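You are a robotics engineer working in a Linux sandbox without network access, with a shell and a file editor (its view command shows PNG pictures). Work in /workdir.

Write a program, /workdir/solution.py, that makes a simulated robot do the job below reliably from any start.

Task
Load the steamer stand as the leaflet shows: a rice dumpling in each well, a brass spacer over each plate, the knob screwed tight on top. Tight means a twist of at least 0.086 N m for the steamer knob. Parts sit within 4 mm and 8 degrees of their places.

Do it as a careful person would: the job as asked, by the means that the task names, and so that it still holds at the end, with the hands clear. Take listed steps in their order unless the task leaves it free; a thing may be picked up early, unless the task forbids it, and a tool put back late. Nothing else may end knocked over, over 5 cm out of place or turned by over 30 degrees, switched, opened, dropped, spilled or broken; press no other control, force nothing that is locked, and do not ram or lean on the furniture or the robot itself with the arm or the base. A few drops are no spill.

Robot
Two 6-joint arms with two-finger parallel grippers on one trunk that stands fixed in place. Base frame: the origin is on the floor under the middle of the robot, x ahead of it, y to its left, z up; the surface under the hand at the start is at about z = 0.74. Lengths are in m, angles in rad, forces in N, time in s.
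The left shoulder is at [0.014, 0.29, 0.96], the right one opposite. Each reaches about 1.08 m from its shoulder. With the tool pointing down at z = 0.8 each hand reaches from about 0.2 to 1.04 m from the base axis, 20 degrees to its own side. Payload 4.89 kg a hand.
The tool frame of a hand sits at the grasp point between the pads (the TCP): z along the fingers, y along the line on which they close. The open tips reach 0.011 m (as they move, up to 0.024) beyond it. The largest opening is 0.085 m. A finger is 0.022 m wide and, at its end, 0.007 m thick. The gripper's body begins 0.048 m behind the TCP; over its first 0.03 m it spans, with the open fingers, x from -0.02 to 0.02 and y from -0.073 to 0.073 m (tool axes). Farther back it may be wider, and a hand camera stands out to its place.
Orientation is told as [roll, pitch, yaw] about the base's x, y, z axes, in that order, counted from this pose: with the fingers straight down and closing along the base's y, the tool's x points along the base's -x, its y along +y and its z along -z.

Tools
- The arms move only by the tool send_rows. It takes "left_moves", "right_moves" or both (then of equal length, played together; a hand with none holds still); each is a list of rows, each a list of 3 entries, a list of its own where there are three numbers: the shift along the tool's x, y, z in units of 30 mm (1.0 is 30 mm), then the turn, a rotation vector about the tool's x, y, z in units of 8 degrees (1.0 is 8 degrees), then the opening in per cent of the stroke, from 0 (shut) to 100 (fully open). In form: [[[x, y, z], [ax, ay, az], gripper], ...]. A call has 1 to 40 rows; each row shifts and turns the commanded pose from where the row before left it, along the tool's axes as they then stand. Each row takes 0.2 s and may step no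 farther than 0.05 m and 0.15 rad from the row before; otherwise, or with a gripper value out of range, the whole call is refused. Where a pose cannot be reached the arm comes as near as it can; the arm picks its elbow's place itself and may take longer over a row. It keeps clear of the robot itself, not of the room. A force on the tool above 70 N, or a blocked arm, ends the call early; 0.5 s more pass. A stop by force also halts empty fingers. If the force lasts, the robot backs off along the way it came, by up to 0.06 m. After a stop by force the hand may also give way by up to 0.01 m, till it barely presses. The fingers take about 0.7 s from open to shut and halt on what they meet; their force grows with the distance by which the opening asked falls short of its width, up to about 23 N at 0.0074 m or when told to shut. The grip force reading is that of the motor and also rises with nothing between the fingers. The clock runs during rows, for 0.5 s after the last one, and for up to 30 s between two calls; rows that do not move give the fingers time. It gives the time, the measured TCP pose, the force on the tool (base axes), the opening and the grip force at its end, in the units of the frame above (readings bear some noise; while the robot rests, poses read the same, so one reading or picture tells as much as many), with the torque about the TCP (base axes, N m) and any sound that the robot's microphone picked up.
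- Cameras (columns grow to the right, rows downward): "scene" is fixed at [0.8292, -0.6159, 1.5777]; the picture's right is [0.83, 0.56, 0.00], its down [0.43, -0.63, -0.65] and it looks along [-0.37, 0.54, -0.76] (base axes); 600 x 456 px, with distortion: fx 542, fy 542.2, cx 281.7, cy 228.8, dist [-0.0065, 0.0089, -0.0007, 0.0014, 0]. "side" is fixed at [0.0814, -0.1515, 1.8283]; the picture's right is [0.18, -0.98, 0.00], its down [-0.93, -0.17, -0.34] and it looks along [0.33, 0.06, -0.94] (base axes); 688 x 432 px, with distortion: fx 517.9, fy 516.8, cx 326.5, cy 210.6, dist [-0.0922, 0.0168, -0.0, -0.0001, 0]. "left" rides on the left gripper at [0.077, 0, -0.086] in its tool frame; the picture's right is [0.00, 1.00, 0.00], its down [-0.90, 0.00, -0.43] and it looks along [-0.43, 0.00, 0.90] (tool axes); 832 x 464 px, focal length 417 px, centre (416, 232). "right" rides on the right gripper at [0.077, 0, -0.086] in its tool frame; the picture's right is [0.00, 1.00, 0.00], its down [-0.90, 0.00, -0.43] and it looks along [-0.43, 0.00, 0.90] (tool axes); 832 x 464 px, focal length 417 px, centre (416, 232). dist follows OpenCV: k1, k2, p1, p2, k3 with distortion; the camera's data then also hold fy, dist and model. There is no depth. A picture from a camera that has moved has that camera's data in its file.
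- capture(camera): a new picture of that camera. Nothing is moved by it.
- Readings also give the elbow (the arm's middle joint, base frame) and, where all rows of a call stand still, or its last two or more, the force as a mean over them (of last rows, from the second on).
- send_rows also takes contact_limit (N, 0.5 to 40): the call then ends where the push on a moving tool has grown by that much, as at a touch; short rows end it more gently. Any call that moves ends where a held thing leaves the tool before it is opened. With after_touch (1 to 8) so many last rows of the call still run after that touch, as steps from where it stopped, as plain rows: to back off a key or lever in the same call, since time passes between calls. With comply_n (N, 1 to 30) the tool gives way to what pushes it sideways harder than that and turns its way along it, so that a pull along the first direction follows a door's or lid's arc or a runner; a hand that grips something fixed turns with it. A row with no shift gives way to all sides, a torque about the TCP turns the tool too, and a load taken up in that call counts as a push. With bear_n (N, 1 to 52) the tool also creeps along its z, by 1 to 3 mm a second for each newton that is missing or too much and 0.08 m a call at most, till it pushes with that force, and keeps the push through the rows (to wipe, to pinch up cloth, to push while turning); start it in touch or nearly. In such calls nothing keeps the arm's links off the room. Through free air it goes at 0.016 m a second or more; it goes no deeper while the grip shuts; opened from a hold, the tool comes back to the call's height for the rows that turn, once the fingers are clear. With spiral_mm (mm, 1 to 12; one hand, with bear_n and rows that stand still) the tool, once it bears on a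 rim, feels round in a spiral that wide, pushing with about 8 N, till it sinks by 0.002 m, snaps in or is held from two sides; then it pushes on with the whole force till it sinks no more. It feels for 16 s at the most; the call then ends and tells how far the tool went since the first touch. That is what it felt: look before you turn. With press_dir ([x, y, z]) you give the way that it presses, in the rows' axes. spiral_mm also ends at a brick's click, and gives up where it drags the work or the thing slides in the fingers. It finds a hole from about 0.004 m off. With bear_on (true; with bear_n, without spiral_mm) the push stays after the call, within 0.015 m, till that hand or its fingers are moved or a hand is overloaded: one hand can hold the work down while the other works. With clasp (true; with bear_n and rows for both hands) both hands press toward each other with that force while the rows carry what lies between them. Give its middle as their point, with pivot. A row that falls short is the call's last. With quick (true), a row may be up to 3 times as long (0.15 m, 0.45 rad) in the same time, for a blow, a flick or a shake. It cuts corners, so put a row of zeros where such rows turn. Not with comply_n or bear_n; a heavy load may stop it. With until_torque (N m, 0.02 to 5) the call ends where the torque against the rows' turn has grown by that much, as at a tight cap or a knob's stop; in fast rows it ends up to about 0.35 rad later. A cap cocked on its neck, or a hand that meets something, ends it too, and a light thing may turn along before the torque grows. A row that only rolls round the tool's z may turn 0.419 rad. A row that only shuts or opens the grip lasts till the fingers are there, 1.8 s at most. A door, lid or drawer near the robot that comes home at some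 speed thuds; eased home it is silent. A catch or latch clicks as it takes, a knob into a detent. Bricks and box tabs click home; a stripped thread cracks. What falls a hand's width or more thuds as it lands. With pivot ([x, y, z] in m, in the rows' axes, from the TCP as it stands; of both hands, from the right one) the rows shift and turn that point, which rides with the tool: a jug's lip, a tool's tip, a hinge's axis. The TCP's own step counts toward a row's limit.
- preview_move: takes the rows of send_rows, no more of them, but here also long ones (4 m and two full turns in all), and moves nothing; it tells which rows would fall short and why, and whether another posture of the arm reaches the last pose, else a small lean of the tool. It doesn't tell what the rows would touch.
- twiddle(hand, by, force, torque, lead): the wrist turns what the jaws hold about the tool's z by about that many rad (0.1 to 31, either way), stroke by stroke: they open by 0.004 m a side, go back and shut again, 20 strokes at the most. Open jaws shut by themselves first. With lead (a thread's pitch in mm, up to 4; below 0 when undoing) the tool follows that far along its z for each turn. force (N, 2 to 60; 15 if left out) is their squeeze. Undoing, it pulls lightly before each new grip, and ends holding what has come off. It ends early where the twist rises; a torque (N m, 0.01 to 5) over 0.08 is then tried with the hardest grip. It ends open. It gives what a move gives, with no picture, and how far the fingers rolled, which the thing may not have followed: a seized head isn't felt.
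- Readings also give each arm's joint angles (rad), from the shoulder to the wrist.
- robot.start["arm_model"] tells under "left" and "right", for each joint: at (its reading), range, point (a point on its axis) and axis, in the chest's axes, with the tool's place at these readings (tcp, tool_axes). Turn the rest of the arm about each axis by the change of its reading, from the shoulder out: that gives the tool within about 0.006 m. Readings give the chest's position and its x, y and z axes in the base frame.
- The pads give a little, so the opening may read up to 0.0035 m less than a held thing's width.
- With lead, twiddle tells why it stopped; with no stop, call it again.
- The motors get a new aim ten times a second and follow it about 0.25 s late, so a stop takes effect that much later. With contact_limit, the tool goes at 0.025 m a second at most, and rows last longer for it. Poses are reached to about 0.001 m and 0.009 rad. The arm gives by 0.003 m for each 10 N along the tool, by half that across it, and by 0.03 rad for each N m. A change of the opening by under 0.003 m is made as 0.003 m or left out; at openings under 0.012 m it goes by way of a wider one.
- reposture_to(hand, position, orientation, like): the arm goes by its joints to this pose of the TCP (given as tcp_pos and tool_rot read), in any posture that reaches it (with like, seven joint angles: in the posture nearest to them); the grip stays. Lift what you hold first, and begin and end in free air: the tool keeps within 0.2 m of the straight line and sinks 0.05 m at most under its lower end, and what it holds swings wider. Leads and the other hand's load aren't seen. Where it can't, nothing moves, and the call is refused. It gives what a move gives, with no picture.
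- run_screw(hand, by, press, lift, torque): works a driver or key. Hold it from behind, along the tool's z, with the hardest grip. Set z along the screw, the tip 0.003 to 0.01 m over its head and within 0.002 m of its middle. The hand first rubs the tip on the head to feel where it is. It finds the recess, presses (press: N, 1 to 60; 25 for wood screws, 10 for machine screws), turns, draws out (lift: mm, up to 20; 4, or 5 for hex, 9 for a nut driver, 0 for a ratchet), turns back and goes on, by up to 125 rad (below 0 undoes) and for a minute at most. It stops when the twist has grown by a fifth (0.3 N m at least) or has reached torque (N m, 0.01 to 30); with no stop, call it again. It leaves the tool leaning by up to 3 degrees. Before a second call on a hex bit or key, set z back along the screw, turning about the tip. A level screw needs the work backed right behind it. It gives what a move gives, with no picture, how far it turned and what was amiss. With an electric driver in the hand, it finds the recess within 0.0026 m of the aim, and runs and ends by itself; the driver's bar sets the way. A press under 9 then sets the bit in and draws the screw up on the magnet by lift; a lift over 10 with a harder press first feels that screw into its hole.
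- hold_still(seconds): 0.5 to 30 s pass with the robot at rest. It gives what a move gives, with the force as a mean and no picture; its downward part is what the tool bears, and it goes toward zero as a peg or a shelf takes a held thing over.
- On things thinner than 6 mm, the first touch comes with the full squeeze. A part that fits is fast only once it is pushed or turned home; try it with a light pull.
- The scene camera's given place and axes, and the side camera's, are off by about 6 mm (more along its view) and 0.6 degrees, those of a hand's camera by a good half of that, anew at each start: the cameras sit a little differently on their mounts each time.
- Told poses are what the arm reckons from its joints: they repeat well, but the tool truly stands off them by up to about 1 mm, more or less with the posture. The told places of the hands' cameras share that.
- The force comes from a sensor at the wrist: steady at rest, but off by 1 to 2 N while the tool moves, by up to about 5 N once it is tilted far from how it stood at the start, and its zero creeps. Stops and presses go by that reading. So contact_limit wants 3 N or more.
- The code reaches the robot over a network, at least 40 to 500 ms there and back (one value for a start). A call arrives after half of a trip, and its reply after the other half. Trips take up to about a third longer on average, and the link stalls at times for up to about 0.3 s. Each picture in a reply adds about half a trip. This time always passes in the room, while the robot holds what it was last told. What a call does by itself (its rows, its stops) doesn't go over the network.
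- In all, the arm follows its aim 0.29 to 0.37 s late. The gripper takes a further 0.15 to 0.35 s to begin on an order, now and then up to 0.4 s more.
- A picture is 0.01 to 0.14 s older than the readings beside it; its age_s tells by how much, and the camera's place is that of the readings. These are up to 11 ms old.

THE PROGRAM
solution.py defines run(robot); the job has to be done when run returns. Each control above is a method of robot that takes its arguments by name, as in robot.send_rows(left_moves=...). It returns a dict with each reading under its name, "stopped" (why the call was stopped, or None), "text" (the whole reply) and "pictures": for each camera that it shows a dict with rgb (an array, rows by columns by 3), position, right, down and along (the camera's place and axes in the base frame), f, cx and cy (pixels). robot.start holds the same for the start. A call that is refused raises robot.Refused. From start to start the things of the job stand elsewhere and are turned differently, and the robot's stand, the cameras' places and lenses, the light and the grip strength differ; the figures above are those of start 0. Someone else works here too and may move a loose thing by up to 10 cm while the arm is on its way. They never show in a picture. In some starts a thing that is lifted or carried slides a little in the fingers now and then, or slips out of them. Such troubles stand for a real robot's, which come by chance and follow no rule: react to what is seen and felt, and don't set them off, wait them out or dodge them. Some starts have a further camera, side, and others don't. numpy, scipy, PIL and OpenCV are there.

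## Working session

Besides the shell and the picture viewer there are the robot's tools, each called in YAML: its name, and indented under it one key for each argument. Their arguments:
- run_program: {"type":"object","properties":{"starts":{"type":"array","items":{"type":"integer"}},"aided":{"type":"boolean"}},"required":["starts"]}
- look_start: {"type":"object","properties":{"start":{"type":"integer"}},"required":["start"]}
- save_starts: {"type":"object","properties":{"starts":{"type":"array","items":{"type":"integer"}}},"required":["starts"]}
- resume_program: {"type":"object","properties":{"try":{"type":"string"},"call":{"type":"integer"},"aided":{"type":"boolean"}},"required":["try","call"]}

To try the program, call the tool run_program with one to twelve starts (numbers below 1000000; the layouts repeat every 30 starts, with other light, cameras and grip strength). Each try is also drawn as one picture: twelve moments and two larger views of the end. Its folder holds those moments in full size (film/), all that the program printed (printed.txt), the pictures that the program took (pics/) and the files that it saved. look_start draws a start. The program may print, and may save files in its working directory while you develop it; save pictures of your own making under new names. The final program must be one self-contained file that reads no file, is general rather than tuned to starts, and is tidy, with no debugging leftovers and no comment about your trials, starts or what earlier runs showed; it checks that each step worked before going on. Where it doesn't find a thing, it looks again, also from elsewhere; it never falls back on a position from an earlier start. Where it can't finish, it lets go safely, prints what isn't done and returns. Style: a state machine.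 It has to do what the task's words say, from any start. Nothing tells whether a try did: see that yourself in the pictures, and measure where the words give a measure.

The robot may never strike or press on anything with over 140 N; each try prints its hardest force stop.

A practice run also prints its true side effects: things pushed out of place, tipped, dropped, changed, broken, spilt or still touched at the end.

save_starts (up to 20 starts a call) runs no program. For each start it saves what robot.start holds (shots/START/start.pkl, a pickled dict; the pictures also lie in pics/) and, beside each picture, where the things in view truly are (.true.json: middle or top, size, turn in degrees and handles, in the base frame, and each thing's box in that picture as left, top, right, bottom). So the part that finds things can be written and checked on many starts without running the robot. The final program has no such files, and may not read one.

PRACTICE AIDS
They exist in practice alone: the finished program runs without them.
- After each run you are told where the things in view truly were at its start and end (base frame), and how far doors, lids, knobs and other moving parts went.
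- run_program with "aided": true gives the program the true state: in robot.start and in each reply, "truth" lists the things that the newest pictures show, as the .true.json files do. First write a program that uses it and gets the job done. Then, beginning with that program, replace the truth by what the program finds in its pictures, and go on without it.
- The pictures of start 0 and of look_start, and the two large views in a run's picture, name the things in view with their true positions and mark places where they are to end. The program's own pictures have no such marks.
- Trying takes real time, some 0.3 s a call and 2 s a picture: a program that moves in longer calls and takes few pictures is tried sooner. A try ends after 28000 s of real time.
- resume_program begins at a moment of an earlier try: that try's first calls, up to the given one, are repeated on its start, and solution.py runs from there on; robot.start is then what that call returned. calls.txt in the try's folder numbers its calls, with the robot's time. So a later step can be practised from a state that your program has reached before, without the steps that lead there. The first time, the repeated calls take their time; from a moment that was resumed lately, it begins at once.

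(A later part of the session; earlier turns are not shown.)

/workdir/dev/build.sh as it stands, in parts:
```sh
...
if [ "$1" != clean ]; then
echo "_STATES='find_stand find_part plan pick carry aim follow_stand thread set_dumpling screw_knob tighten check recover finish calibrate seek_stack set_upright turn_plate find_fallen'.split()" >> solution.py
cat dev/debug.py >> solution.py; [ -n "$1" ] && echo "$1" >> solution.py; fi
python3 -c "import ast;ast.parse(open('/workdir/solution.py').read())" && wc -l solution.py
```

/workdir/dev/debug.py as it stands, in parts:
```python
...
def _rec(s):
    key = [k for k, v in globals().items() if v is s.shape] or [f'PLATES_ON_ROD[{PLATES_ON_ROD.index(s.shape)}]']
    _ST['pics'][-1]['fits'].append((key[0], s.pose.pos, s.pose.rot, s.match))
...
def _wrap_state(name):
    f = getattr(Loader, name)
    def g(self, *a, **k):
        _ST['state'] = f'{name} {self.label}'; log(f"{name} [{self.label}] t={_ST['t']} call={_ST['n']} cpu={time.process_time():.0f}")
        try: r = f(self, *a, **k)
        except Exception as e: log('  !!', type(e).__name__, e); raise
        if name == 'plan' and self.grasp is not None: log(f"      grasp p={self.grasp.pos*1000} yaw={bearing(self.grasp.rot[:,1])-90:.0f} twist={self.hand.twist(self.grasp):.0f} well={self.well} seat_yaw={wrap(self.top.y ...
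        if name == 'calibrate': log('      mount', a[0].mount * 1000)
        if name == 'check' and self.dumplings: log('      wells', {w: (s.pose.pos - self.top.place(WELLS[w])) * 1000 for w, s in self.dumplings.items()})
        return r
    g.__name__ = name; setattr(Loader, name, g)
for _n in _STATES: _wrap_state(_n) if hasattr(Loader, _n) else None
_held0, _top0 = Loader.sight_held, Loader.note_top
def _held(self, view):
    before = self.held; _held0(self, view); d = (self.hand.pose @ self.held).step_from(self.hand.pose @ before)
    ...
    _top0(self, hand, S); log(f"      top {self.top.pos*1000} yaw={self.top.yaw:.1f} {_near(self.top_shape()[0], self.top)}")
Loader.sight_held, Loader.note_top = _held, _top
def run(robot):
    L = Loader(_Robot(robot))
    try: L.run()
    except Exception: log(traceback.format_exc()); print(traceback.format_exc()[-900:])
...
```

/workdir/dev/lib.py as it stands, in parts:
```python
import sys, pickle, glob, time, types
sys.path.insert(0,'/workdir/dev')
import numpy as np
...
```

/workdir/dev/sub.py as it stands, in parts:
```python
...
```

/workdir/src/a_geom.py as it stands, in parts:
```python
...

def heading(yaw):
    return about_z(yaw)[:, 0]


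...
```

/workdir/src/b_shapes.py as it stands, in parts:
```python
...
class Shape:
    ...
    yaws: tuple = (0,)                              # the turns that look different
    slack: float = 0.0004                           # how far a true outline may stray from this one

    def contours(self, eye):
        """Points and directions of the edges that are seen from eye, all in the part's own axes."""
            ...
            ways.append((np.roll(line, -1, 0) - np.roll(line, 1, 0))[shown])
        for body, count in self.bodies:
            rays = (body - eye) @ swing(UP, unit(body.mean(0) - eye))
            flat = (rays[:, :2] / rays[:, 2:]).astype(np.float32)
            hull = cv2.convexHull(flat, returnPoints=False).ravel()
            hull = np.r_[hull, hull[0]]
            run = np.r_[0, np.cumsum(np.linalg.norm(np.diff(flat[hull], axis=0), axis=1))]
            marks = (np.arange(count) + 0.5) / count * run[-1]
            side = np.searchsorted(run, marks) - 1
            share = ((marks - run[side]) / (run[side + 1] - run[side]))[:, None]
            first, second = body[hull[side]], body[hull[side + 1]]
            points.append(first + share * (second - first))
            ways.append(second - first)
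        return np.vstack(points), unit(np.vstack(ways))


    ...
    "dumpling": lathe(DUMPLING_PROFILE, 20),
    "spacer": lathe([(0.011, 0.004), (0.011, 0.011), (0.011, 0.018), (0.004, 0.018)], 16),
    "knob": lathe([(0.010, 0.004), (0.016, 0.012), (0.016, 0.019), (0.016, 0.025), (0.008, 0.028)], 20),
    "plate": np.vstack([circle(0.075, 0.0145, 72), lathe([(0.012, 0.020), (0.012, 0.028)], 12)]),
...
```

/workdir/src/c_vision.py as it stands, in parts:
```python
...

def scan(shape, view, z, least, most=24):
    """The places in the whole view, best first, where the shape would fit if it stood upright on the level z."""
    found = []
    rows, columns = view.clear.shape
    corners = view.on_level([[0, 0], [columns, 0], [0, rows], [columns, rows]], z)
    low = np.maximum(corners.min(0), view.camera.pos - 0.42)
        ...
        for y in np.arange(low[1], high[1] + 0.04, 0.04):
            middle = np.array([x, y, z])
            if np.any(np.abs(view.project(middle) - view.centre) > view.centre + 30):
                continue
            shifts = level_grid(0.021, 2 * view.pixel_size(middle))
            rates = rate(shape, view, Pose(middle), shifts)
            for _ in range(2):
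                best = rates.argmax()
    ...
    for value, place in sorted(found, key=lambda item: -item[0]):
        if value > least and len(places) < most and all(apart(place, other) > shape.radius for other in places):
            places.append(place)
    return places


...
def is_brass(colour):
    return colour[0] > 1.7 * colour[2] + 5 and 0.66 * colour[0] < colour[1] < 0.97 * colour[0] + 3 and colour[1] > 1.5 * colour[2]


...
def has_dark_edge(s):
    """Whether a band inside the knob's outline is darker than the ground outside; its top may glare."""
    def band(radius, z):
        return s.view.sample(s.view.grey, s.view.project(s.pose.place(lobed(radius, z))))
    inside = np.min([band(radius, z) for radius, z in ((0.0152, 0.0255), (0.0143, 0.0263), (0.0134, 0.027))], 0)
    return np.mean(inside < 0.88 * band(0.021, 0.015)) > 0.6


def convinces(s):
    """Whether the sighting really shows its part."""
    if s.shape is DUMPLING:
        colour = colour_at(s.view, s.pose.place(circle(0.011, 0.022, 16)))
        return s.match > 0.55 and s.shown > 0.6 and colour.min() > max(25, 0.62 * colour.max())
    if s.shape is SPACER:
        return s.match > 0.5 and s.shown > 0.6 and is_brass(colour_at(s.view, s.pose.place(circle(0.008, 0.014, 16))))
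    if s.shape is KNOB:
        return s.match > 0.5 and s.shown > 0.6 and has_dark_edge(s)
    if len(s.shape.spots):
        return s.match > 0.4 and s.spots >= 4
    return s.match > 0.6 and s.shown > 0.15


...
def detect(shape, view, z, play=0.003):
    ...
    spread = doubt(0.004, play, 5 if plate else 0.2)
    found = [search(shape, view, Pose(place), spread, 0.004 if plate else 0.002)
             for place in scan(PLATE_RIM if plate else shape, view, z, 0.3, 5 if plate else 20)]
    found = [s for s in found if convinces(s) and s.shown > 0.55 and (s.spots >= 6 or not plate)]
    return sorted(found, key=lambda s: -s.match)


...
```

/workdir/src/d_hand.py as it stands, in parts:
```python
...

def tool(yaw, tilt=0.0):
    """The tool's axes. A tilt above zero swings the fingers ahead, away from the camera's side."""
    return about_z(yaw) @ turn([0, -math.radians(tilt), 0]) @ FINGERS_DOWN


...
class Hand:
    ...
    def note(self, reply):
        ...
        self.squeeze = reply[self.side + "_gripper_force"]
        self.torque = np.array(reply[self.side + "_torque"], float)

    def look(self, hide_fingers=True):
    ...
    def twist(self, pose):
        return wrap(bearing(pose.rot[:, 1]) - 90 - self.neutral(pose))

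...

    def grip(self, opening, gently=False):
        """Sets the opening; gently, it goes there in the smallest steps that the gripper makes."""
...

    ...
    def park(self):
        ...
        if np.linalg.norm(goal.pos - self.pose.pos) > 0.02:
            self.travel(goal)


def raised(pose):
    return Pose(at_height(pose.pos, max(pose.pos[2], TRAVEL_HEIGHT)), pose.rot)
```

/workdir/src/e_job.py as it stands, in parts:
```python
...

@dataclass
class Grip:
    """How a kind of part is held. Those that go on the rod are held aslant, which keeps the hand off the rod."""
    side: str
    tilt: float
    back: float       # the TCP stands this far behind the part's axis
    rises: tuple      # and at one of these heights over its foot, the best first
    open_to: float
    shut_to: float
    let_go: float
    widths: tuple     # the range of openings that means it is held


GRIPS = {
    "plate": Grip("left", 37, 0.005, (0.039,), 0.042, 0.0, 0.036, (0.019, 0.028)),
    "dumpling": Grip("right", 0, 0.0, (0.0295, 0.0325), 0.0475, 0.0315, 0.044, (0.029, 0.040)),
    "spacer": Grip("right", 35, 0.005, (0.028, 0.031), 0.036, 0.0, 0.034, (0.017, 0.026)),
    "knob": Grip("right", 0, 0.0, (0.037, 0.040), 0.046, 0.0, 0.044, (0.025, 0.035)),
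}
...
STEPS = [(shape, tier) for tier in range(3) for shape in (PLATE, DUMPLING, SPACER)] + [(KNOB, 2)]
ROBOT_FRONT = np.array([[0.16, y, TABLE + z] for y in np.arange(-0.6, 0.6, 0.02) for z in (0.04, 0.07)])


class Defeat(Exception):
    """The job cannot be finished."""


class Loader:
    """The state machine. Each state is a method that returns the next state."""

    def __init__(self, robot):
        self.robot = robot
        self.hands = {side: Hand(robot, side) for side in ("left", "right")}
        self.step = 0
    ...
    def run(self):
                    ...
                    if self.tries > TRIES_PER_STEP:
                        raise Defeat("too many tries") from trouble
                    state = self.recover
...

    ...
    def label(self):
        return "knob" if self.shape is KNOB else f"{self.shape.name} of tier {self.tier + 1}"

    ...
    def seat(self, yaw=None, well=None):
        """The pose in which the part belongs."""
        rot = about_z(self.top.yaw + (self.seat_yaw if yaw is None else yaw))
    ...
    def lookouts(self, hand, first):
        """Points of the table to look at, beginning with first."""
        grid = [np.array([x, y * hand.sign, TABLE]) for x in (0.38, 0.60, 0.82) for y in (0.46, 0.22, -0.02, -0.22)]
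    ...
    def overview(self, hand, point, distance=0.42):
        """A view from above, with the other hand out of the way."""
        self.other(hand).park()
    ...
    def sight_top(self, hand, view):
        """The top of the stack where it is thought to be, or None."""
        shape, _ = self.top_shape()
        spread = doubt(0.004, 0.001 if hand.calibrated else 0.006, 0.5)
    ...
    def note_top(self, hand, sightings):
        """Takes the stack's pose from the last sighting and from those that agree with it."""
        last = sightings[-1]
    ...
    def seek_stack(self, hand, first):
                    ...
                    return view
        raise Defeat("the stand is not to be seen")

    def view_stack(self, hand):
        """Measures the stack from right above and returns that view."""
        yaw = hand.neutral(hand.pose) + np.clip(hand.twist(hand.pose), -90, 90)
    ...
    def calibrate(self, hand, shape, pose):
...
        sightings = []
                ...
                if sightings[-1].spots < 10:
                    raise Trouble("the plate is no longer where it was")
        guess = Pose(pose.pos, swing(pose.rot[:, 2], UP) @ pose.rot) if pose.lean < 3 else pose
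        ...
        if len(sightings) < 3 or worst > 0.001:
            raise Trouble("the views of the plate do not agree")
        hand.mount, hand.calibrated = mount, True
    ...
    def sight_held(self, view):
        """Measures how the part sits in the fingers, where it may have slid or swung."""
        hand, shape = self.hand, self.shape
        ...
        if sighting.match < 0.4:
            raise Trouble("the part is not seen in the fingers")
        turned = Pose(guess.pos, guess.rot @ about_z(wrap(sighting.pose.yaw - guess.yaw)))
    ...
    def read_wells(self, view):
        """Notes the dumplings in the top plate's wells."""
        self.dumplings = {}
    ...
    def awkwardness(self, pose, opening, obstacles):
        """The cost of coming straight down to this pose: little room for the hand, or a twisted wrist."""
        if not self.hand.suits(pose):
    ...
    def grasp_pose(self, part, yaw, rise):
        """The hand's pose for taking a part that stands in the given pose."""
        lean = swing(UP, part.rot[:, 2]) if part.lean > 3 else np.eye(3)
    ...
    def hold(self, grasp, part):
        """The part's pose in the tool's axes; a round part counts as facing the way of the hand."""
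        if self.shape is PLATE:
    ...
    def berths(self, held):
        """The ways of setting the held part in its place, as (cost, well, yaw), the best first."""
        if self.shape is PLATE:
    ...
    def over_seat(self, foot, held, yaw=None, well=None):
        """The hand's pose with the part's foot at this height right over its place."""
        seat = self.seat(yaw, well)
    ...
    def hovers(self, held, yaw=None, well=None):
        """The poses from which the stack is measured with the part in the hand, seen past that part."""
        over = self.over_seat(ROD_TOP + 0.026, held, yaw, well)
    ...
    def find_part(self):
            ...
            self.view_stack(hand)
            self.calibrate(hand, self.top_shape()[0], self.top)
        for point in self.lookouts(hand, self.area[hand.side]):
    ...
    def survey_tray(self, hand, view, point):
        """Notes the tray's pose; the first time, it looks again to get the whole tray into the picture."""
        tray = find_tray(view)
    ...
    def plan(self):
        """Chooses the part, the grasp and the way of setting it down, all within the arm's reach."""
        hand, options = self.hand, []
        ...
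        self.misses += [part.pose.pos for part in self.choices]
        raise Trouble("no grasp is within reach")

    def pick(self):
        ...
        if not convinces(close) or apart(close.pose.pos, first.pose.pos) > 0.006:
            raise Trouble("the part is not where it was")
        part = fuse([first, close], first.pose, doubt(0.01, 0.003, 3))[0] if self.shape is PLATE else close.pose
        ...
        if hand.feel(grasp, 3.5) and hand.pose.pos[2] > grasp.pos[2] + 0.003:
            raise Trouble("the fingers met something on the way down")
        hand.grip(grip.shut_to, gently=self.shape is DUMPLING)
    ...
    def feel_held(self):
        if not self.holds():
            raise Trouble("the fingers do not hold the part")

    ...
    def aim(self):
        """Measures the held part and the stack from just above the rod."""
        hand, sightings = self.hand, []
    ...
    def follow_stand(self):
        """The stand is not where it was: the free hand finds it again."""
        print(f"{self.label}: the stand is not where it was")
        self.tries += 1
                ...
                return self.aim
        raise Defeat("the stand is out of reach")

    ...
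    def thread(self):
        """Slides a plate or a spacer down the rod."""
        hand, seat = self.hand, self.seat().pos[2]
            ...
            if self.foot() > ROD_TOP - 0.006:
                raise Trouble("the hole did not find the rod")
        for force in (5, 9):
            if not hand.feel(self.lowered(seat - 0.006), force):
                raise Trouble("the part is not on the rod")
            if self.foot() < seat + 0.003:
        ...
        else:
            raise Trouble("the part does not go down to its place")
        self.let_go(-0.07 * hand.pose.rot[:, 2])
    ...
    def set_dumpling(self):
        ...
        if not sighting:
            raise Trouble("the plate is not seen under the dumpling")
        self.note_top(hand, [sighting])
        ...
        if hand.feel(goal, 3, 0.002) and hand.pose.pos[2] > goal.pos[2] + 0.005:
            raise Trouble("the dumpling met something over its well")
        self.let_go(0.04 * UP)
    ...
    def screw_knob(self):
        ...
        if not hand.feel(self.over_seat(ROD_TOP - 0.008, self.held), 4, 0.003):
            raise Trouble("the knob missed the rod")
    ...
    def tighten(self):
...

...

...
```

View /workdir/view/a.png

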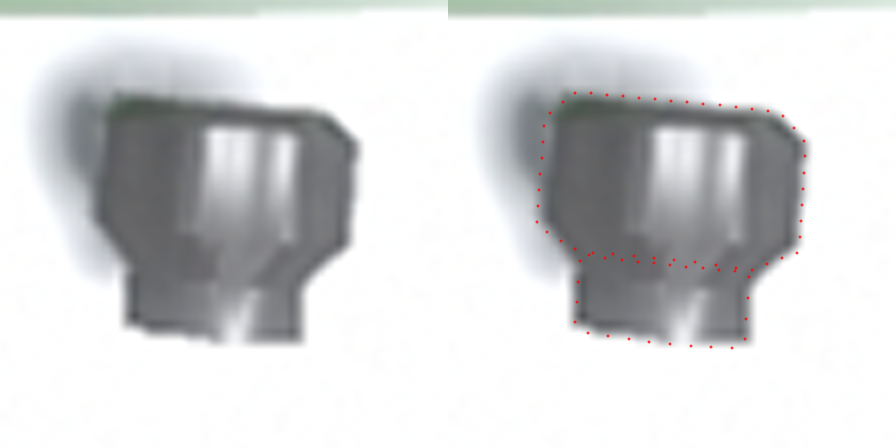

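```bash
cd /workdir; cp -r src dev/src_v1; python3 - <<'E'
import sys; sys.path.insert(0,'dev')
from sub import sub
sub('src/a_geom.py',[
('''def heading(yaw):''','''def about_y(tilt):
    return turn([0, math.radians(tilt), 0])


def heading(yaw):'''),
])
sub('src/b_shapes.py',[
('''    slack: float = 0.0004                           # how far a true outline may stray from this one
''','''    slack: float = 0.0004                           # how far a true outline may stray from this one
    merged: bool = False                            # the bodies show only their common outline
'''),
('''        for body, count in self.bodies:
            rays = (body - eye) @ swing(UP, unit(body.mean(0) - eye))
            flat = (rays[:, :2] / rays[:, 2:]).astype(np.float32)
            hull = cv2.convexHull(flat, returnPoints=False).ravel()
            hull = np.r_[hull, hull[0]]
            run = np.r_[0, np.cumsum(np.linalg.norm(np.diff(flat[hull], axis=0), axis=1))]
            marks = (np.arange(count) + 0.5) / count * run[-1]
            side = np.searchsorted(run, marks) - 1
            share = ((marks - run[side]) / (run[side + 1] - run[side]))[:, None]
            first, second = body[hull[side]], body[hull[side + 1]]
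            points.append(first + share * (second - first))
            ways.append(second - first)
        return np.vstack(points), unit(np.vstack(ways))
''','''        sight = swing(UP, unit(-eye))

        def flatten(solid):
            rays = (solid - eye) @ sight
            return (1000 * rays[:, :2] / rays[:, 2:]).astype(np.float32)

        for body, count in self.bodies:
            hull = body[cv2.convexHull(flatten(body), returnPoints=False).ravel()]
            sides = np.roll(hull, -1, 0) - hull
            run = np.r_[0, np.cumsum(np.linalg.norm(flatten(hull + sides) - flatten(hull), axis=1))]
            marks = (np.arange(count) + 0.5) / count * run[-1]
            side = np.searchsorted(run, marks) - 1
            line = hull[side] + ((marks - run[side]) / np.diff(run)[side])[:, None] * sides[side]
            shown = np.ones(count, bool)
            for cover in [cv2.convexHull(flatten(b)) for b, _ in self.bodies if self.merged and b is not body]:
                shown &= [cv2.pointPolygonTest(cover, point, False) < 0 for point in flatten(line).tolist()]
            points.append(line[shown])
            ways.append(sides[side][shown])
        return np.vstack(points), unit(np.vstack(ways))
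'''),
('''    "knob": lathe([(0.010, 0.004), (0.016, 0.012), (0.016, 0.019), (0.016, 0.025), (0.008, 0.028)], 20),''',
 '''    "knob": lathe([(0.010, 0.0), (0.0155, 0.012), (0.0155, 0.019), (0.0155, 0.025), (0.008, 0.028)], 20),'''),
('''    "spacer": lathe([(0.011, 0.004), (0.011, 0.011), (0.011, 0.018), (0.004, 0.018)], 16),''',
 '''    "spacer": lathe([(0.011, 0.0), (0.011, 0.009), (0.011, 0.018), (0.004, 0.018)], 16),'''),
])
open('src/b_shapes.py','a').write('''
@dataclass
class Tumble:
    """How a kind of part lies after a fall."""
    shape: Shape      # what it shows from any side
    waist: float      # the height at which it is thickest
    leans: tuple      # the leans at which it comes to rest

    def middle(self, pose):
        return pose.place(UP * self.waist)

    def rest(self, point, rot):
        """The pose in which the part lies on the level of point, with its waist right over it."""
        lowest = ((SKINS[self.shape.name] - UP * self.waist) @ rot[2]).min()
        return Pose(point - UP * lowest - rot[:, 2] * self.waist, rot)

    def rests(self, point):
        return [self.rest(point, about_z(yaw) @ about_y(lean))
                for lean in self.leans for yaw in range(0, 360, 20 if lean % 180 else 360)]


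TUMBLES = {
    "dumpling": Tumble(replace(DUMPLING, slack=0.0005), 0.013, (0, 42, 92, 127, 143)),
    "spacer": Tumble(replace(SPACER, creases=[]), 0.009, (0, 90)),
    "knob": Tumble(Shape("knob", 0.016, 0.028, merged=True, slack=0.0007, bodies=[
        (lathe([(0.010, 0.008), (0.0153, 0.012), (0.0153, 0.0247), (0.012, 0.028)]), 56),
        (lathe([(0.0102, 0.0), (0.0102, 0.010)]), 32)]), 0.017, (0, 60, 90, 180)),
}


''')
sub('src/c_vision.py',[
('''def scan(shape, view, z, least, most=24):
    """The places in the whole view, best first, where the shape would fit if it stood upright on the level z."""
''','''def scan(shape, view, rest, most):
    """The poses in the whole view, best first, in which the shape would fit; they are level shifts of rest."""
'''),
('''[columns, rows]], z)''','''[columns, rows]], rest.pos[2])'''),
('''            middle = np.array([x, y, z])
            if np.any(np.abs(view.project(middle) - view.centre) > view.centre + 30):
                continue
            shifts = level_grid(0.021, 2 * view.pixel_size(middle))
            rates = rate(shape, view, Pose(middle), shifts)
''','''            middle = np.array([x, y, rest.pos[2]])
            if np.any(np.abs(view.project(middle) - view.centre) > view.centre + 30):
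                continue
            shifts = level_grid(0.021, 2 * view.pixel_size(middle))
            rates = rate(shape, view, Pose(middle, rest.rot), shifts)
'''),
('''        if value > least and len(places) < most and all(apart(place, other) > shape.radius for other in places):
            places.append(place)
    return places
''','''        if value > 0.3 and len(places) < most and all(apart(place, other) > shape.radius for other in places):
            places.append(place)
    return [Pose(place, rest.rot) for place in places]
'''),
('''    return colour[0] > 1.7 * colour[2] + 5 and 0.66 * colour[0] < colour[1] < 0.97 * colour[0] + 3 and colour[1] > 1.5 * colour[2]
''','''    red, green, blue = colour
    return red > 1.7 * blue + 5 and 0.66 * red < green < 0.97 * red + 3 and green > 1.5 * blue
'''),
('''def convinces(s):
    """Whether the sighting really shows its part."""
    if s.shape is DUMPLING:
        colour = colour_at(s.view, s.pose.place(circle(0.011, 0.022, 16)))
        return s.match > 0.55 and s.shown > 0.6 and colour.min() > max(25, 0.62 * colour.max())
    if s.shape is SPACER:
        return s.match > 0.5 and s.shown > 0.6 and is_brass(colour_at(s.view, s.pose.place(circle(0.008, 0.014, 16))))
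    if s.shape is KNOB:
        return s.match > 0.5 and s.shown > 0.6 and has_dark_edge(s)
    if len(s.shape.spots):
        return s.match > 0.4 and s.spots >= 4
    return s.match > 0.6 and s.shown > 0.15
''','''def convinces(s):
    """Whether the sighting really shows its part."""
    if s.shape.name not in TUMBLES:
        return s.shown > 0.15 and (s.match > (0.7 if len(s.shape.spots) else 0.6) or s.match > 0.4 and s.spots >= 4)
    if s.match < 0.52 or s.shown < 0.6:
        return False
    if s.shape.name == "knob":
        return has_dark_edge(s)
    colour = colour_at(s.view, s.pose.place(circle(0.66 * s.shape.radius, 0.65 * s.shape.height, 16)))
    return is_brass(colour) if s.shape.name == "spacer" else colour.min() > max(25, 0.62 * colour.max())
'''),
('''    """Whether a band inside the knob's outline is darker than the ground outside; its top may glare."""
    def band(radius, z):
        return s.view.sample(s.view.grey, s.view.project(s.pose.place(lobed(radius, z))))
    inside = np.min([band(radius, z) for radius, z in ((0.0152, 0.0255), (0.0143, 0.0263), (0.0134, 0.027))], 0)
    return np.mean(inside < 0.88 * band(0.021, 0.015)) > 0.6
''','''    """Whether a band inside the knob's outline is darker than the ground outside; its middle may glare."""
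    _, outline, _ = s.view.edges_of(TUMBLES["knob"].shape, s.pose)
    middle = outline.mean(0)
    bands = s.view.sample(s.view.grey, middle + np.multiply.outer((1.3, 0.94, 0.88, 0.82), outline - middle))
    return np.mean(bands[1:].min(0) < 0.88 * bands[0]) > 0.6
'''),
('''    found = [search(shape, view, Pose(place), spread, 0.004 if plate else 0.002)
             for place in scan(PLATE_RIM if plate else shape, view, z, 0.3, 5 if plate else 20)]
    found = [s for s in found if convinces(s) and s.shown > 0.55 and (s.spots >= 6 or not plate)]
    return sorted(found, key=lambda s: -s.match)
''','''    found = [search(shape, view, pose, spread, 0.004 if plate else 0.002)
             for pose in scan(PLATE_RIM if plate else shape, view, Pose(UP * z), 5 if plate else 20)]
    found = [s for s in found if convinces(s) and s.shown > 0.55 and (s.spots >= 6 or not plate)]
    return sorted(found, key=lambda s: -s.match)


def detect_fallen(tumble, view, z):
    """All the convincing sightings of a part that lies on its side on the level z."""
    found = [fit(tumble.shape, view, pose, doubt(0.003, 0.002, 1, 10))
             for rest in tumble.rests(UP * z) if 80 < rest.lean < 100 for pose in scan(tumble.shape, view, rest, 5)]
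    return [s for s in found if s.match > 0.65 and convinces(s)]


def attitude(tumble, views, point):
    """How a part lies on the level of point, from its outlines in several views; also how well they match."""
    def sight(pose, lean):
        return [best_fit(tumble.shape, view, [pose], level_grid(0.004, 0.001), doubt(0.002, 0.001, lean, lean))
                for view in views]

    def match(sightings):
        return np.mean([s.match for s in sightings])

    results = []
    for pose, _ in sorted(((pose, match(sight(pose, 0.2))) for pose in tumble.rests(point)), key=lambda r: -r[1])[:5]:
        pose = fuse(sight(pose, 8), pose, doubt(0.004, 0.002, 8, 12))[0]
        results.append((pose, match(sight(pose, 0.2))))
    return max(results, key=lambda result: result[1])
'''),
])
sub('src/d_hand.py',[
('''    return about_z(yaw) @ turn([0, -math.radians(tilt), 0]) @ FINGERS_DOWN
''','''    return about_z(yaw) @ about_y(-tilt) @ FINGERS_DOWN


def yaw_of(pose):
    return bearing(pose.rot[:, 1]) - 90


def raised(pose):
    return Pose(at_height(pose.pos, max(pose.pos[2], TRAVEL_HEIGHT)), pose.rot)
'''),
('''

def raised(pose):
    return Pose(at_height(pose.pos, max(pose.pos[2], TRAVEL_HEIGHT)), pose.rot)


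''' + '''
''' if False else '''            self.travel(goal)


def raised(pose):
    return Pose(at_height(pose.pos, max(pose.pos[2], TRAVEL_HEIGHT)), pose.rot)
''','''            self.travel(goal)
'''),
('wrap(bearing(pose.rot[:, 1]) - 90 - self.neutral(pose))','wrap(yaw_of(pose) - self.neutral(pose))'),
('''def tool(yaw, tilt=0.0):''','''class Defeat(Exception):
    """The job cannot be finished."""


def tool(yaw, tilt=0.0):'''),
('''    def grip(self, opening, gently=False):''','''    def descend(self, goal, force, stride=0.005):
        """Goes down to goal; tells whether it is held up on the way. A touch counts once it is felt twice."""
        while self.feel(goal, force, stride) and self.pose.pos[2] > goal.pos[2] + 0.003:
            height = self.pose.pos[2]
            if not self.feel(goal, force, 0.002):
                break
            if self.pose.pos[2] > max(height - 0.004, goal.pos[2] + 0.003):
                return True
        return False

    def grip(self, opening, gently=False):'''),
('''        self.torque = np.array(reply[self.side + "_torque"], float)
''',''),
])
E
rm src/e_job.py
cat > src/e_scene.py <<'E'
# ---------------------------------------------------------------- what stands on the table

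CALIBRATION_VIEWS = ((0, -20, 0.30), (65, 5, 0.32), (125, -10, 0.30), (-15, 20, 0.36), (-65, 5, 0.32))
ROBOT_FRONT = np.array([[0.16, y, TABLE + z] for y in np.arange(-0.6, 0.6, 0.02) for z in (0.04, 0.07)])


def middle_of(sighting):
    tumble = TUMBLES.get(sighting.shape.name)
    return tumble.middle(sighting.pose) if tumble else sighting.pose.pos


def distinct(sightings):
    """Of sightings in one place, the best; brass is taken for nothing else."""
    kept = []
    for s in sorted(sightings, key=lambda s: -s.match - (s.shape.name == "spacer")):
        if all(apart(middle_of(s), middle_of(t)) > 0.6 * (s.shape.radius + t.shape.radius) for t in kept):
            kept.append(s)
    return kept


class Scene:
    """What is known of the things on the table, and the looks that keep it up to date."""

    def __init__(self, hands):
        self.hands = hands
        self.plates = 0         # plates on the rod
        self.top = None         # pose of the top plate, or of the bare stand
        self.dumplings = {}     # sightings of the dumplings in the top plate's wells
        self.leaflet = None     # points of the space that is kept free behind the stand
        self.tray = None
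        self.area = {}          # where each hand last found loose parts
        self.things = []        # sightings of the loose parts
        self.upright = None     # once a part may have fallen: the places of those known to stand upright

    def other(self, hand):
        return self.hands["right" if hand.side == "left" else "left"]

    @property
    def top_shape(self):
        return PLATES_ON_ROD[self.plates - 1] if self.plates else STAND

    @property
    def top_foot(self):
        return TIER_FEET[self.plates - 1] if self.plates else TABLE

    def on_stack(self, point):
        return self.plates > 0 and apart(point, self.top.pos) < PLATE.radius

    def floor_at(self, point):
        """The level on which a part would stand at this point."""
        if self.on_stack(point):
            off = min(apart(point, well) for well in self.top.place(WELLS))
            return self.top.pos[2] + min(WELLS[0, 2] + off ** 2 / 0.064, 0.012)
        if self.tray is None:
            return (TABLE + TRAY_FLOOR) / 2
        x, y, _ = self.tray.local(point)
        return TRAY_FLOOR if -0.1905 < x < 0.1115 and abs(y) < 0.1205 else TABLE

    def well_inside_tray(self, point):
        """The nearest point that lies a good way inside the tray's rim."""
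        if self.tray is None or self.on_stack(point):
            return point
        return self.tray.place(np.clip(self.tray.local(point), (-0.14, -0.07, -1), (0.06, 0.07, 1)))

    def free_spot(self, part):
        """A place on the tray with room all round."""
        obstacles = self.obstacles(part)
        spots = level_grid(0.2, 0.02) + middle_of(part)
        spots = [self.well_inside_tray(spot) for spot in spots if not self.on_stack(spot)]
        best = max(spots, key=lambda spot: min(np.linalg.norm((obstacles - spot)[:, :2], axis=1).min(), 0.07)
                   - 0.1 * apart(spot, (0.55, -0.25)) - 0.05 * apart(spot, middle_of(part)))
        return at_height(best, self.floor_at(best))

    def obstacles(self, but=None):
        """Points on all that stands about."""
        things = [s for s in self.things + list(self.dumplings.values()) if s is not but]
        points = [s.pose.place(SKINS[s.shape.name]) for s in things]
        points += [SKINS["plate"] + at_height(self.top.pos, foot) for foot in TIER_FEET[:self.plates]]
        points += [SKINS["stand"] + at_height(self.top.pos, TABLE), ROBOT_FRONT]
        return np.vstack(points + ([self.tray.place(SKINS["tray"])] if self.tray else []))

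    def trusts(self, s):
        """Whether the part is known to stand upright."""
        return (self.upright is None or s.shape is PLATE
                or s.pose.lean < 20 and any(apart(s.pose.pos, place) < 0.003 for place in self.upright))

    def distrust(self, part):
        """The part may have fallen over, and so may any other that is next seen in a new place."""
        if self.upright is None:
            self.upright = [s.pose.pos for s in self.things]
        self.upright = [place for place in self.upright if apart(place, part.pose.pos) > 0.01]

    # ------------------------------------------------------------ the stack

    def sight_top(self, hand, view):
        """The top of the stack where it is thought to be, or None."""
        spread = doubt(0.004, 0.001 if hand.calibrated else 0.006, 0.5)
        sighting = search(self.top_shape, view, self.top, spread, 0.012, (-6, -3, 0, 3, 6) if self.plates else None)
        return sighting if convinces(sighting) else None

    def note_top(self, hand, sightings):
        """Takes the stack's pose from the last sighting and from those that agree with it."""
        last = sightings[-1]
        sightings = [s for s in sightings if np.linalg.norm(s.pose.pos - last.pose.pos) < 0.003]
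        guess = Pose(at_height(last.pose.pos, self.top_foot), about_z(last.pose.yaw))
        self.top = fuse(sightings, guess, doubt(0.01, 0.0008, 0.3))[0] if hand.calibrated else guess

    def seek_stack(self, hand, first):
        """Looks over the table till the stack is found, and returns a view of it."""
        for point in self.lookouts(hand, first):
            for found in detect(self.top_shape, self.overview(hand, point), self.top_foot, 0.006)[:4]:
                place = at_height(found.pose.pos, self.top_foot)
                view = self.overview(hand, place - (0.05, 0, 0), 0.34)
                sighting = search(self.top_shape, view, found.pose, doubt(0.004, 0.006, 0.5), 0.012)
                if convinces(sighting) and shows_rod(view, sighting.pose.pos, self.top_foot):
                    self.note_top(hand, [sighting])
                    return view
        raise Defeat("the stand is not to be seen")

    def view_stack(self, hand):
        """Measures the stack from right above and returns that view."""
        self.other(hand).park()
        yaw = hand.neutral(hand.pose) + np.clip(hand.twist(hand.pose), -90, 90)
        distance = max(0.24, ROD_TOP + 0.18 - self.top_foot)
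        hand.travel(hand.viewpoint(self.top.pos, distance, -18, yaw), FULL_OPENING)
        view = hand.look()
        sighting = self.sight_top(hand, view)
        if not sighting:
            return self.seek_stack(hand, self.top.pos)
        self.note_top(hand, [sighting])
        return view

    def read_wells(self, view):
        """Notes the dumplings in the top plate's wells."""
        found = [search(DUMPLING, view, Pose(well), doubt(0.004, 0.0003), 0.009) for well in self.top.place(WELLS)]
        self.dumplings = {well: s for well, s in enumerate(found) if convinces(s)}

    def badly_seated(self):
        return [s for well, s in self.dumplings.items() if apart(s.pose.pos, self.top.place(WELLS[well])) > 0.003]

    def strays(self, hand, name):
        """Parts of this kind that have fallen on the top plate."""
        view = self.view_stack(hand)
        taken = [self.top.pos] + [self.top.place(WELLS[well]) for well in self.dumplings]
        deck = self.top.pos[2] + 0.008
        found = detect(TUMBLES[name].shape, view, deck, 0.005) + detect_fallen(TUMBLES[name], view, deck)
        return distinct([s for s in found if s.match > 0.7 and self.on_stack(middle_of(s))
                         and all(apart(middle_of(s), place) > 0.016 for place in taken)])

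    # ------------------------------------------------------------ the table

    def lookouts(self, hand, first):
        """Points of the table to look at, beginning with first."""
        grid = [np.array([x, y * hand.sign, TABLE]) for x in (0.38, 0.60, 0.82) for y in (0.46, 0.22, -0.02, -0.22)]
        return [at_height(first, TABLE)] + sorted(grid, key=lambda point: apart(point, first))

    def overview(self, hand, point, distance=0.42):
        """A view from above, with the other hand out of the way."""
        self.other(hand).park()
        hand.travel(hand.viewpoint(point, distance, -20, 0), FULL_OPENING)
        return hand.look()

    def calibrate(self, hand, shape, pose):
        """Finds how the camera really sits on the hand, from several views of a plate."""
        sightings = []
        middle = hand.neutral(Pose(pose.pos, tool(0)))
        for yaw, tilt, distance in CALIBRATION_VIEWS:
            goal = raised(hand.viewpoint(pose.pos + 0.012 * UP, distance, tilt, middle + yaw))
            if hand.suits(goal) and hand.reaches(hand.route(goal)):
                hand.travel(goal, FULL_OPENING)
                sightings.append(search(shape, hand.look(), pose, doubt(0.01, 0.006, 3), 0.016, (-3, 0, 3)))
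        sightings = [s for s in sightings if s.spots >= 10]
        if len(sightings) < 3:
            raise Trouble("the plate is no longer where it was")
        guess = Pose(pose.pos, swing(pose.rot[:, 2], UP) @ pose.rot) if pose.lean < 3 else pose
        spread = doubt(0.01, 0.01, 0.3 if pose.lean < 3 else 5)
        _, mount, worst = fuse(sightings, guess, spread, np.repeat([0.004, 0.008], 3))
        if worst > 0.0012:
            raise Trouble("the views of the plate do not agree")
        hand.mount, hand.calibrated = mount, True

    def survey_tray(self, hand, view, point):
        """Notes the tray's pose; the first time, it looks again to get the whole tray into the picture."""
        tray = find_tray(view)
        green = np.argwhere(is_green(view.smooth) & (view.clear > 0))[:, ::-1]
        if self.tray is None and len(green) > 2000:
            middle = (tray.pos if tray else np.median(view.on_level(green, TABLE), 0)) - (0.05, 0, 0)
            if tray is None or apart(middle, point) > 0.03:
                view = self.overview(hand, middle)
                tray = find_tray(view)
        if tray:
            self.tray, self.area[hand.side] = tray, tray.place(np.array([-0.05, 0, 0]))
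        return view

    def survey(self, hand, point, name):
        """Notes the loose parts about this point that the hand has to do with."""
        view = self.overview(hand, point)
        if name == "plate":
            found = detect(PLATE, view, BOARD_TOP - 0.002, 0.006)
            self.things = [s for s in found if apart(s.pose.pos, self.top.pos) > 0.07]
            return
        stack = lathe([(0.078, TABLE), (0.078, self.top_foot + 0.03)], 24) + at_height(self.top.pos, 0)
        view = self.survey_tray(hand, view, point).without([stack], 2)
        self.things = []
        for s in distinct([s for shape in (DUMPLING, SPACER, KNOB) for s in detect(shape, view, TRAY_FLOOR - 0.001)]):
            foot = view.on_level(view.project(s.pose.pos), self.floor_at(s.pose.pos))
            self.things.append(fit(s.shape, view, Pose(foot, s.pose.rot), doubt(0.003, 0.0005)))
        if self.upright is not None and not any(s.shape.name == name and self.trusts(s) for s in self.things):
            self.things = distinct(self.things + detect_fallen(TUMBLES[name], view, TRAY_FLOOR - 0.001))

    def low_views(self, hand, part):
        """Up to three views of the part from low down and from different sides."""
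        target, obstacles, options = middle_of(part), self.obstacles(part), []
        for yaw in range(-180, 180, 15):
            for tilt in (35, 22):
                pose = hand.viewpoint(target, 0.20, tilt, yaw)
                gap = min(clearance(pose.shifted(UP * h), FULL_OPENING, FULL_OPENING, np.vstack([obstacles, self.leaflet]))
                          for h in (0, 0.03, 0.06, 0.09))
                if hand.suits(pose) and gap > 0.012:
                    ahead = Pose(target, swing(UP, unit(pose.place(CAMERA.pos) - target))).local(obstacles)
                    hiding = np.sum((np.linalg.norm(ahead[:, :2], axis=1) < 0.02) & (ahead[:, 2] > 0))
                    options.append((min(hiding / 15, 4) - tilt / 10 + abs(hand.twist(pose)) / 200, yaw, pose))
        chosen = []
        for _, yaw, pose in sorted(options, key=lambda option: option[0]):
            if len(chosen) < 3 and all(abs(wrap(yaw - yaw_of(other))) > 50 for other in chosen):
                chosen += [pose] if hand.reaches(hand.route(pose)) else []
        views = []
        for pose in sorted(chosen, key=hand.twist):
            hand.travel(pose, FULL_OPENING)
            views.append(hand.look())
        return views


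E
cat > src/f_job.py <<'E'
# ---------------------------------------------------------------- the job

TWIST = 0.12          # N m, a safe way above the 0.086 that counts as tight
FIRST_WELL = 75       # bearing of a well of the lowest plate; each further plate is turned by 60 degrees
TRIES_PER_PART = 10


@dataclass
class Grip:
    """How a kind of part is held. Those that go on the rod are held aslant, which keeps the hand off the rod."""
    side: str
    tilt: float
    back: float       # the TCP stands this far behind the part's axis
    rises: tuple      # and at one of these heights over its foot, the best first
    open_to: float
    shut_to: float
    let_go: float
    widths: tuple     # the range of openings that means it is held


GRIPS = {
    "plate": Grip("left", 37, 0.005, (0.039,), 0.042, 0.0, 0.036, (0.019, 0.028)),
    "dumpling": Grip("right", 0, 0.0, (0.0295, 0.0325), 0.0475, 0.0315, 0.044, (0.029, 0.040)),
    "spacer": Grip("right", 35, 0.005, (0.028, 0.031), 0.036, 0.0, 0.034, (0.014, 0.026)),
    "knob": Grip("right", 0, 0.0, (0.037, 0.040), 0.046, 0.0, 0.044, (0.024, 0.035)),
}
LOW_DUMPLING_GRIP = replace(GRIPS["dumpling"], tilt=13, back=0.0045)
STEPS = [(shape, tier) for tier in range(3) for shape in (PLATE, DUMPLING, SPACER)] + [(KNOB, 2)]


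def cheapest(options):
    """The options whose first entry, the cost, is finite; the cheapest first."""
    return sorted([option for option in options if option[0] < math.inf], key=lambda option: option[0])


class Loader:
    """The state machine. Each state is a method that returns the next state.

    find_stand -> find_part -> plan -> pick -> carry -> aim -> thread, set_dumpling or screw_knob -> check -> finish
    A part that may have fallen over goes through inspect and set_upright first. Any Trouble leads to recover.
    """

    def __init__(self, robot):
        self.robot = robot
        self.hands = {side: Hand(robot, side) for side in ("left", "right")}
        self.scene = Scene(self.hands)
        self.step = 0
        self.tries = 0
        self.choices = []       # sightings of the parts that may be taken next
        self.misses = []        # places where a pick came to nothing
        self.lost = False       # a part has left the fingers, and may lie on the stack
        self.part = None        # the sighting of the part that is being fetched
        self.grasp = None       # the hand's pose for taking it
        self.held = None        # its pose in the tool's axes, while it is held
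        self.well = None        # the well that it is meant for
        self.seat_yaw = None    # its turn in its place, counted from the top plate's
        self.release = None     # the hand's pose for setting a fallen part down again

    def run(self):
        state = self.find_stand
        try:
            while state:
                try:
                    state = state()
                except (Trouble, self.robot.Refused) as trouble:
                    self.count_try(trouble)
                    state = self.recover
        except Defeat as defeat:
            self.give_up(defeat)

    def count_try(self, reason):
        print(f"{self.label}: {reason}")
        self.tries += 1
        if self.tries > TRIES_PER_PART:
            raise Defeat("too many tries")

    # ------------------------------------------------------------ what the present step is about

    @property
    def shape(self):
        return STEPS[self.step][0]

    @property
    def tier(self):
        return STEPS[self.step][1]

    @property
    def label(self):
        return "knob" if self.shape is KNOB else f"{self.shape.name} of tier {self.tier + 1}"

    @property
    def grip(self):
        return LOW_DUMPLING_GRIP if (self.shape, self.tier) == (DUMPLING, 0) else GRIPS[self.shape.name]

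    @property
    def hand(self):
        return self.hands[self.grip.side]

    def seat(self, yaw=None, well=None):
        """The pose in which the part belongs."""
        top, top_foot = self.scene.top, self.scene.top_foot
        rot = about_z(top.yaw + (self.seat_yaw if yaw is None else yaw))
        if self.shape is DUMPLING:
            return Pose(top.place(WELLS[self.well if well is None else well]), rot)
        foot = {"plate": TIER_FEET[self.tier], "spacer": top_foot + PLATE.height, "knob": KNOB_SEAT}[self.shape.name]
        return Pose(top.pos + UP * (foot - top_foot), rot)

    def stagger(self):
        """The turn of the next plate, counted from the top of the stack."""
        return 60 if self.scene.plates else FIRST_WELL - self.scene.top.yaw

    def misses_at(self, part):
        return sum(apart(part.pose.pos, place) < 0.008 for place in self.misses)

    # ------------------------------------------------------------ planning

    def obstacles_near(self, point, but=None):
        obstacles = self.scene.obstacles(but)
        return obstacles[np.linalg.norm((obstacles - point)[:, :2], axis=1) < 0.25]

    def awkwardness(self, pose, opening, obstacles):
        """The cost of coming straight down to this pose: little room for the hand, or a twisted wrist."""
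        if not self.hand.suits(pose):
            return math.inf
        width = self.grip.widths[1] - 0.004
        gap = min(clearance(pose.shifted(UP * h), opening, width, obstacles) for h in (0, 0.025, 0.06, 0.11))
        behind = clearance(pose, opening, width, self.scene.leaflet)
        return (max(0.0, 0.006 - gap) / 0.003) ** 2 + (0.03 - behind) / 0.02 + (self.hand.twist(pose) / 110) ** 2

    def off_floor(self, pose):
        """The pose, raised as far as it takes to keep the finger tips off what is under them."""
        pads = [pad for opening in (self.grip.open_to, self.grip.widths[0]) for pad in finger_parts(opening)[:2]]
        rise = max(self.scene.floor_at(corner) + 0.0015 - corner[2] for corner in pose.place(np.vstack(pads)))
        return pose.shifted(UP * max(0.0, rise))

    def grasp_pose(self, part, yaw, rise):
        """The hand's pose for taking a part that stands in the given pose."""
        lean = swing(UP, part.rot[:, 2]) if self.shape is PLATE and part.lean > 3 else np.eye(3)
        grasp = Pose(part.pos + lean @ (UP * rise - self.grip.back * heading(yaw)), lean @ tool(yaw, self.grip.tilt))
        return self.off_floor(grasp) if self.scene.on_stack(part.pos) else grasp

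    def hold(self, grasp, part):
        """The part's pose in the tool's axes; a round part counts as facing the way of the hand."""
        return grasp.inverse() @ (part if self.shape is PLATE else Pose(part.pos, about_z(yaw_of(grasp))))

    def berths(self, part, held):
        """The ways of setting the held part in its place, as (cost, well, yaw), the best first."""
        if self.shape is PLATE:
            ways = [(None, self.stagger() + 120 * k) for k in range(3)]
        elif self.shape is DUMPLING:
            wells = [well for well in range(3) if self.scene.dumplings.get(well, part) is part]
            ways = [(well, 120 * well + side + aside) for well in wells
                    for side in ((180, 0) if self.tier else (180,)) for aside in (-20, -10, 0, 10, 20)]
        else:
            ways = [(None, yaw) for yaw in range(0, 360, 10)]
        obstacles = self.obstacles_near(self.scene.top.pos, part)
        return cheapest((self.awkwardness(self.seat(yaw, well) @ held.inverse(), self.grip.let_go, obstacles), well, yaw)
                        for well, yaw in ways)

    def choose_berth(self, part, held, way_there, most):
        """Takes the best way of setting the part down that the arm can reach; tells whether there is one."""
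        for _, well, yaw in self.berths(part, held)[:most]:
            seated = self.seat(yaw, well) @ held.inverse()
            if self.hand.reaches(way_there + self.hovers(held, yaw, well) + [raised(seated), seated]):
                self.well, self.seat_yaw = well, yaw
                return True
        return False

    def over_seat(self, foot, held, yaw=None, well=None):
        """The hand's pose with the part's foot at this height right over its place."""
        seat = self.seat(yaw, well)
        return Pose(at_height(seat.pos, foot), seat.rot) @ held.inverse()

    def hovers(self, held, yaw=None, well=None):
        """The poses from which the stack is measured with the part in the hand, seen past that part."""
        over, top = self.over_seat(ROD_TOP + 0.026, held, yaw, well), self.scene.top.pos
        if self.grip.tilt < 20:
            return [over]
        camera = over.place(CAMERA.pos)
        back = 0.8 * (camera[2] - top[2] - 0.01) - apart(camera, top) + (0.02 if self.shape is SPACER else 0)
        last = over.shifted(unit(at_height(camera - top, 0)) * back)
        aside = about_z(-30 if self.hand.twist(last) > 0 else 30)
        return [Pose(top + aside @ (last.pos - top), aside @ last.rot), last]

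    def way_out(self, grasp, part):
        """The way up toward the stand. It keeps low till it is over the tray, which would catch a falling part."""
        foot, top = part.pose.pos, self.scene.top.pos
        if self.scene.on_stack(foot):
            return [raised(grasp)]
        inward = np.zeros(3) if self.shape is PLATE else self.scene.well_inside_tray(foot) - foot
        obstacles, width = self.obstacles_near(foot, part), self.grip.widths[1]

        def free(shift):
            near = obstacles[np.linalg.norm((obstacles - foot - shift)[:, :2], axis=1) < self.shape.radius + 0.008]
            return (np.all(near[:, 2] < foot[2] + shift[2] - 0.005)
                    and clearance(grasp.shifted(shift), width, width, obstacles) > 0.005)

        lift = next((h for h in (0.02, 0.032) if all(free(UP * h + k / 8 * inward) for k in range(9))), 0.047)
        clear = grasp.shifted(inward + UP * 0.047)
        toward = at_height(top - clear.pos, 0)
        high = clear.shifted(unit(toward) * max(0.0, np.linalg.norm(toward) - 0.21))
        return [grasp.shifted(UP * lift), grasp.shifted(UP * lift + inward), clear, raised(high)]

    def rightings(self):
        """The ways of turning the fallen part toward upright, as (cost, grasp, release), the best first."""
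        tumble, part = TUMBLES[self.shape.name], self.part.pose
        spot = self.scene.free_spot(self.part)
        here, there = self.obstacles_near(part.pos, self.part), self.obstacles_near(spot, self.part)
        options = []
        for yaw in bearing(part.rot[:, 2]) + np.arange(0, 360, 90 if part.lean > 20 else 30):
            for tilt in range(-50, 41, 10):
                rot = tool(yaw, tilt)
                lowest = self.off_floor(Pose(tumble.middle(part) - 0.017 * rot[:, 2], rot))
                cost, grasp = min(((self.awkwardness(lowest.shifted(UP * h), self.grip.open_to, here) + h / 0.002,
                                    lowest.shifted(UP * h)) for h in (0, 0.002, 0.004)), key=lambda option: option[0])
                held = grasp.inverse() @ part
                for last_tilt in range(-50, 41, 10):
                    rest = tumble.rest(spot + 0.001 * UP, tool(yaw, last_tilt) @ held.rot)
                    release = self.off_floor(rest @ held.inverse())
                    total = cost + self.awkwardness(release, self.grip.open_to, there) + rest.lean / 12
                    options.append((total + (tilt ** 2 + last_tilt ** 2) / 3000, grasp, release))
        return cheapest(options)

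    # ------------------------------------------------------------ the part in the fingers

    def holds(self):
        low, high = self.grip.widths
        return self.held is not None and low <= self.hand.width <= high and self.hand.squeeze > 0.5

    def feel_held(self):
        if not self.holds():
            raise Trouble("the fingers do not hold the part")

    def sight_held(self, view):
        """Measures how the part sits in the fingers, where it may have slid or swung."""
        hand, shape = self.hand, self.shape
        guess = hand.pose @ self.held
        line = np.arange(-12, 13) * 0.0007
        shifts = np.dstack(np.meshgrid(line, 0.0, line)).reshape(-1, 3)
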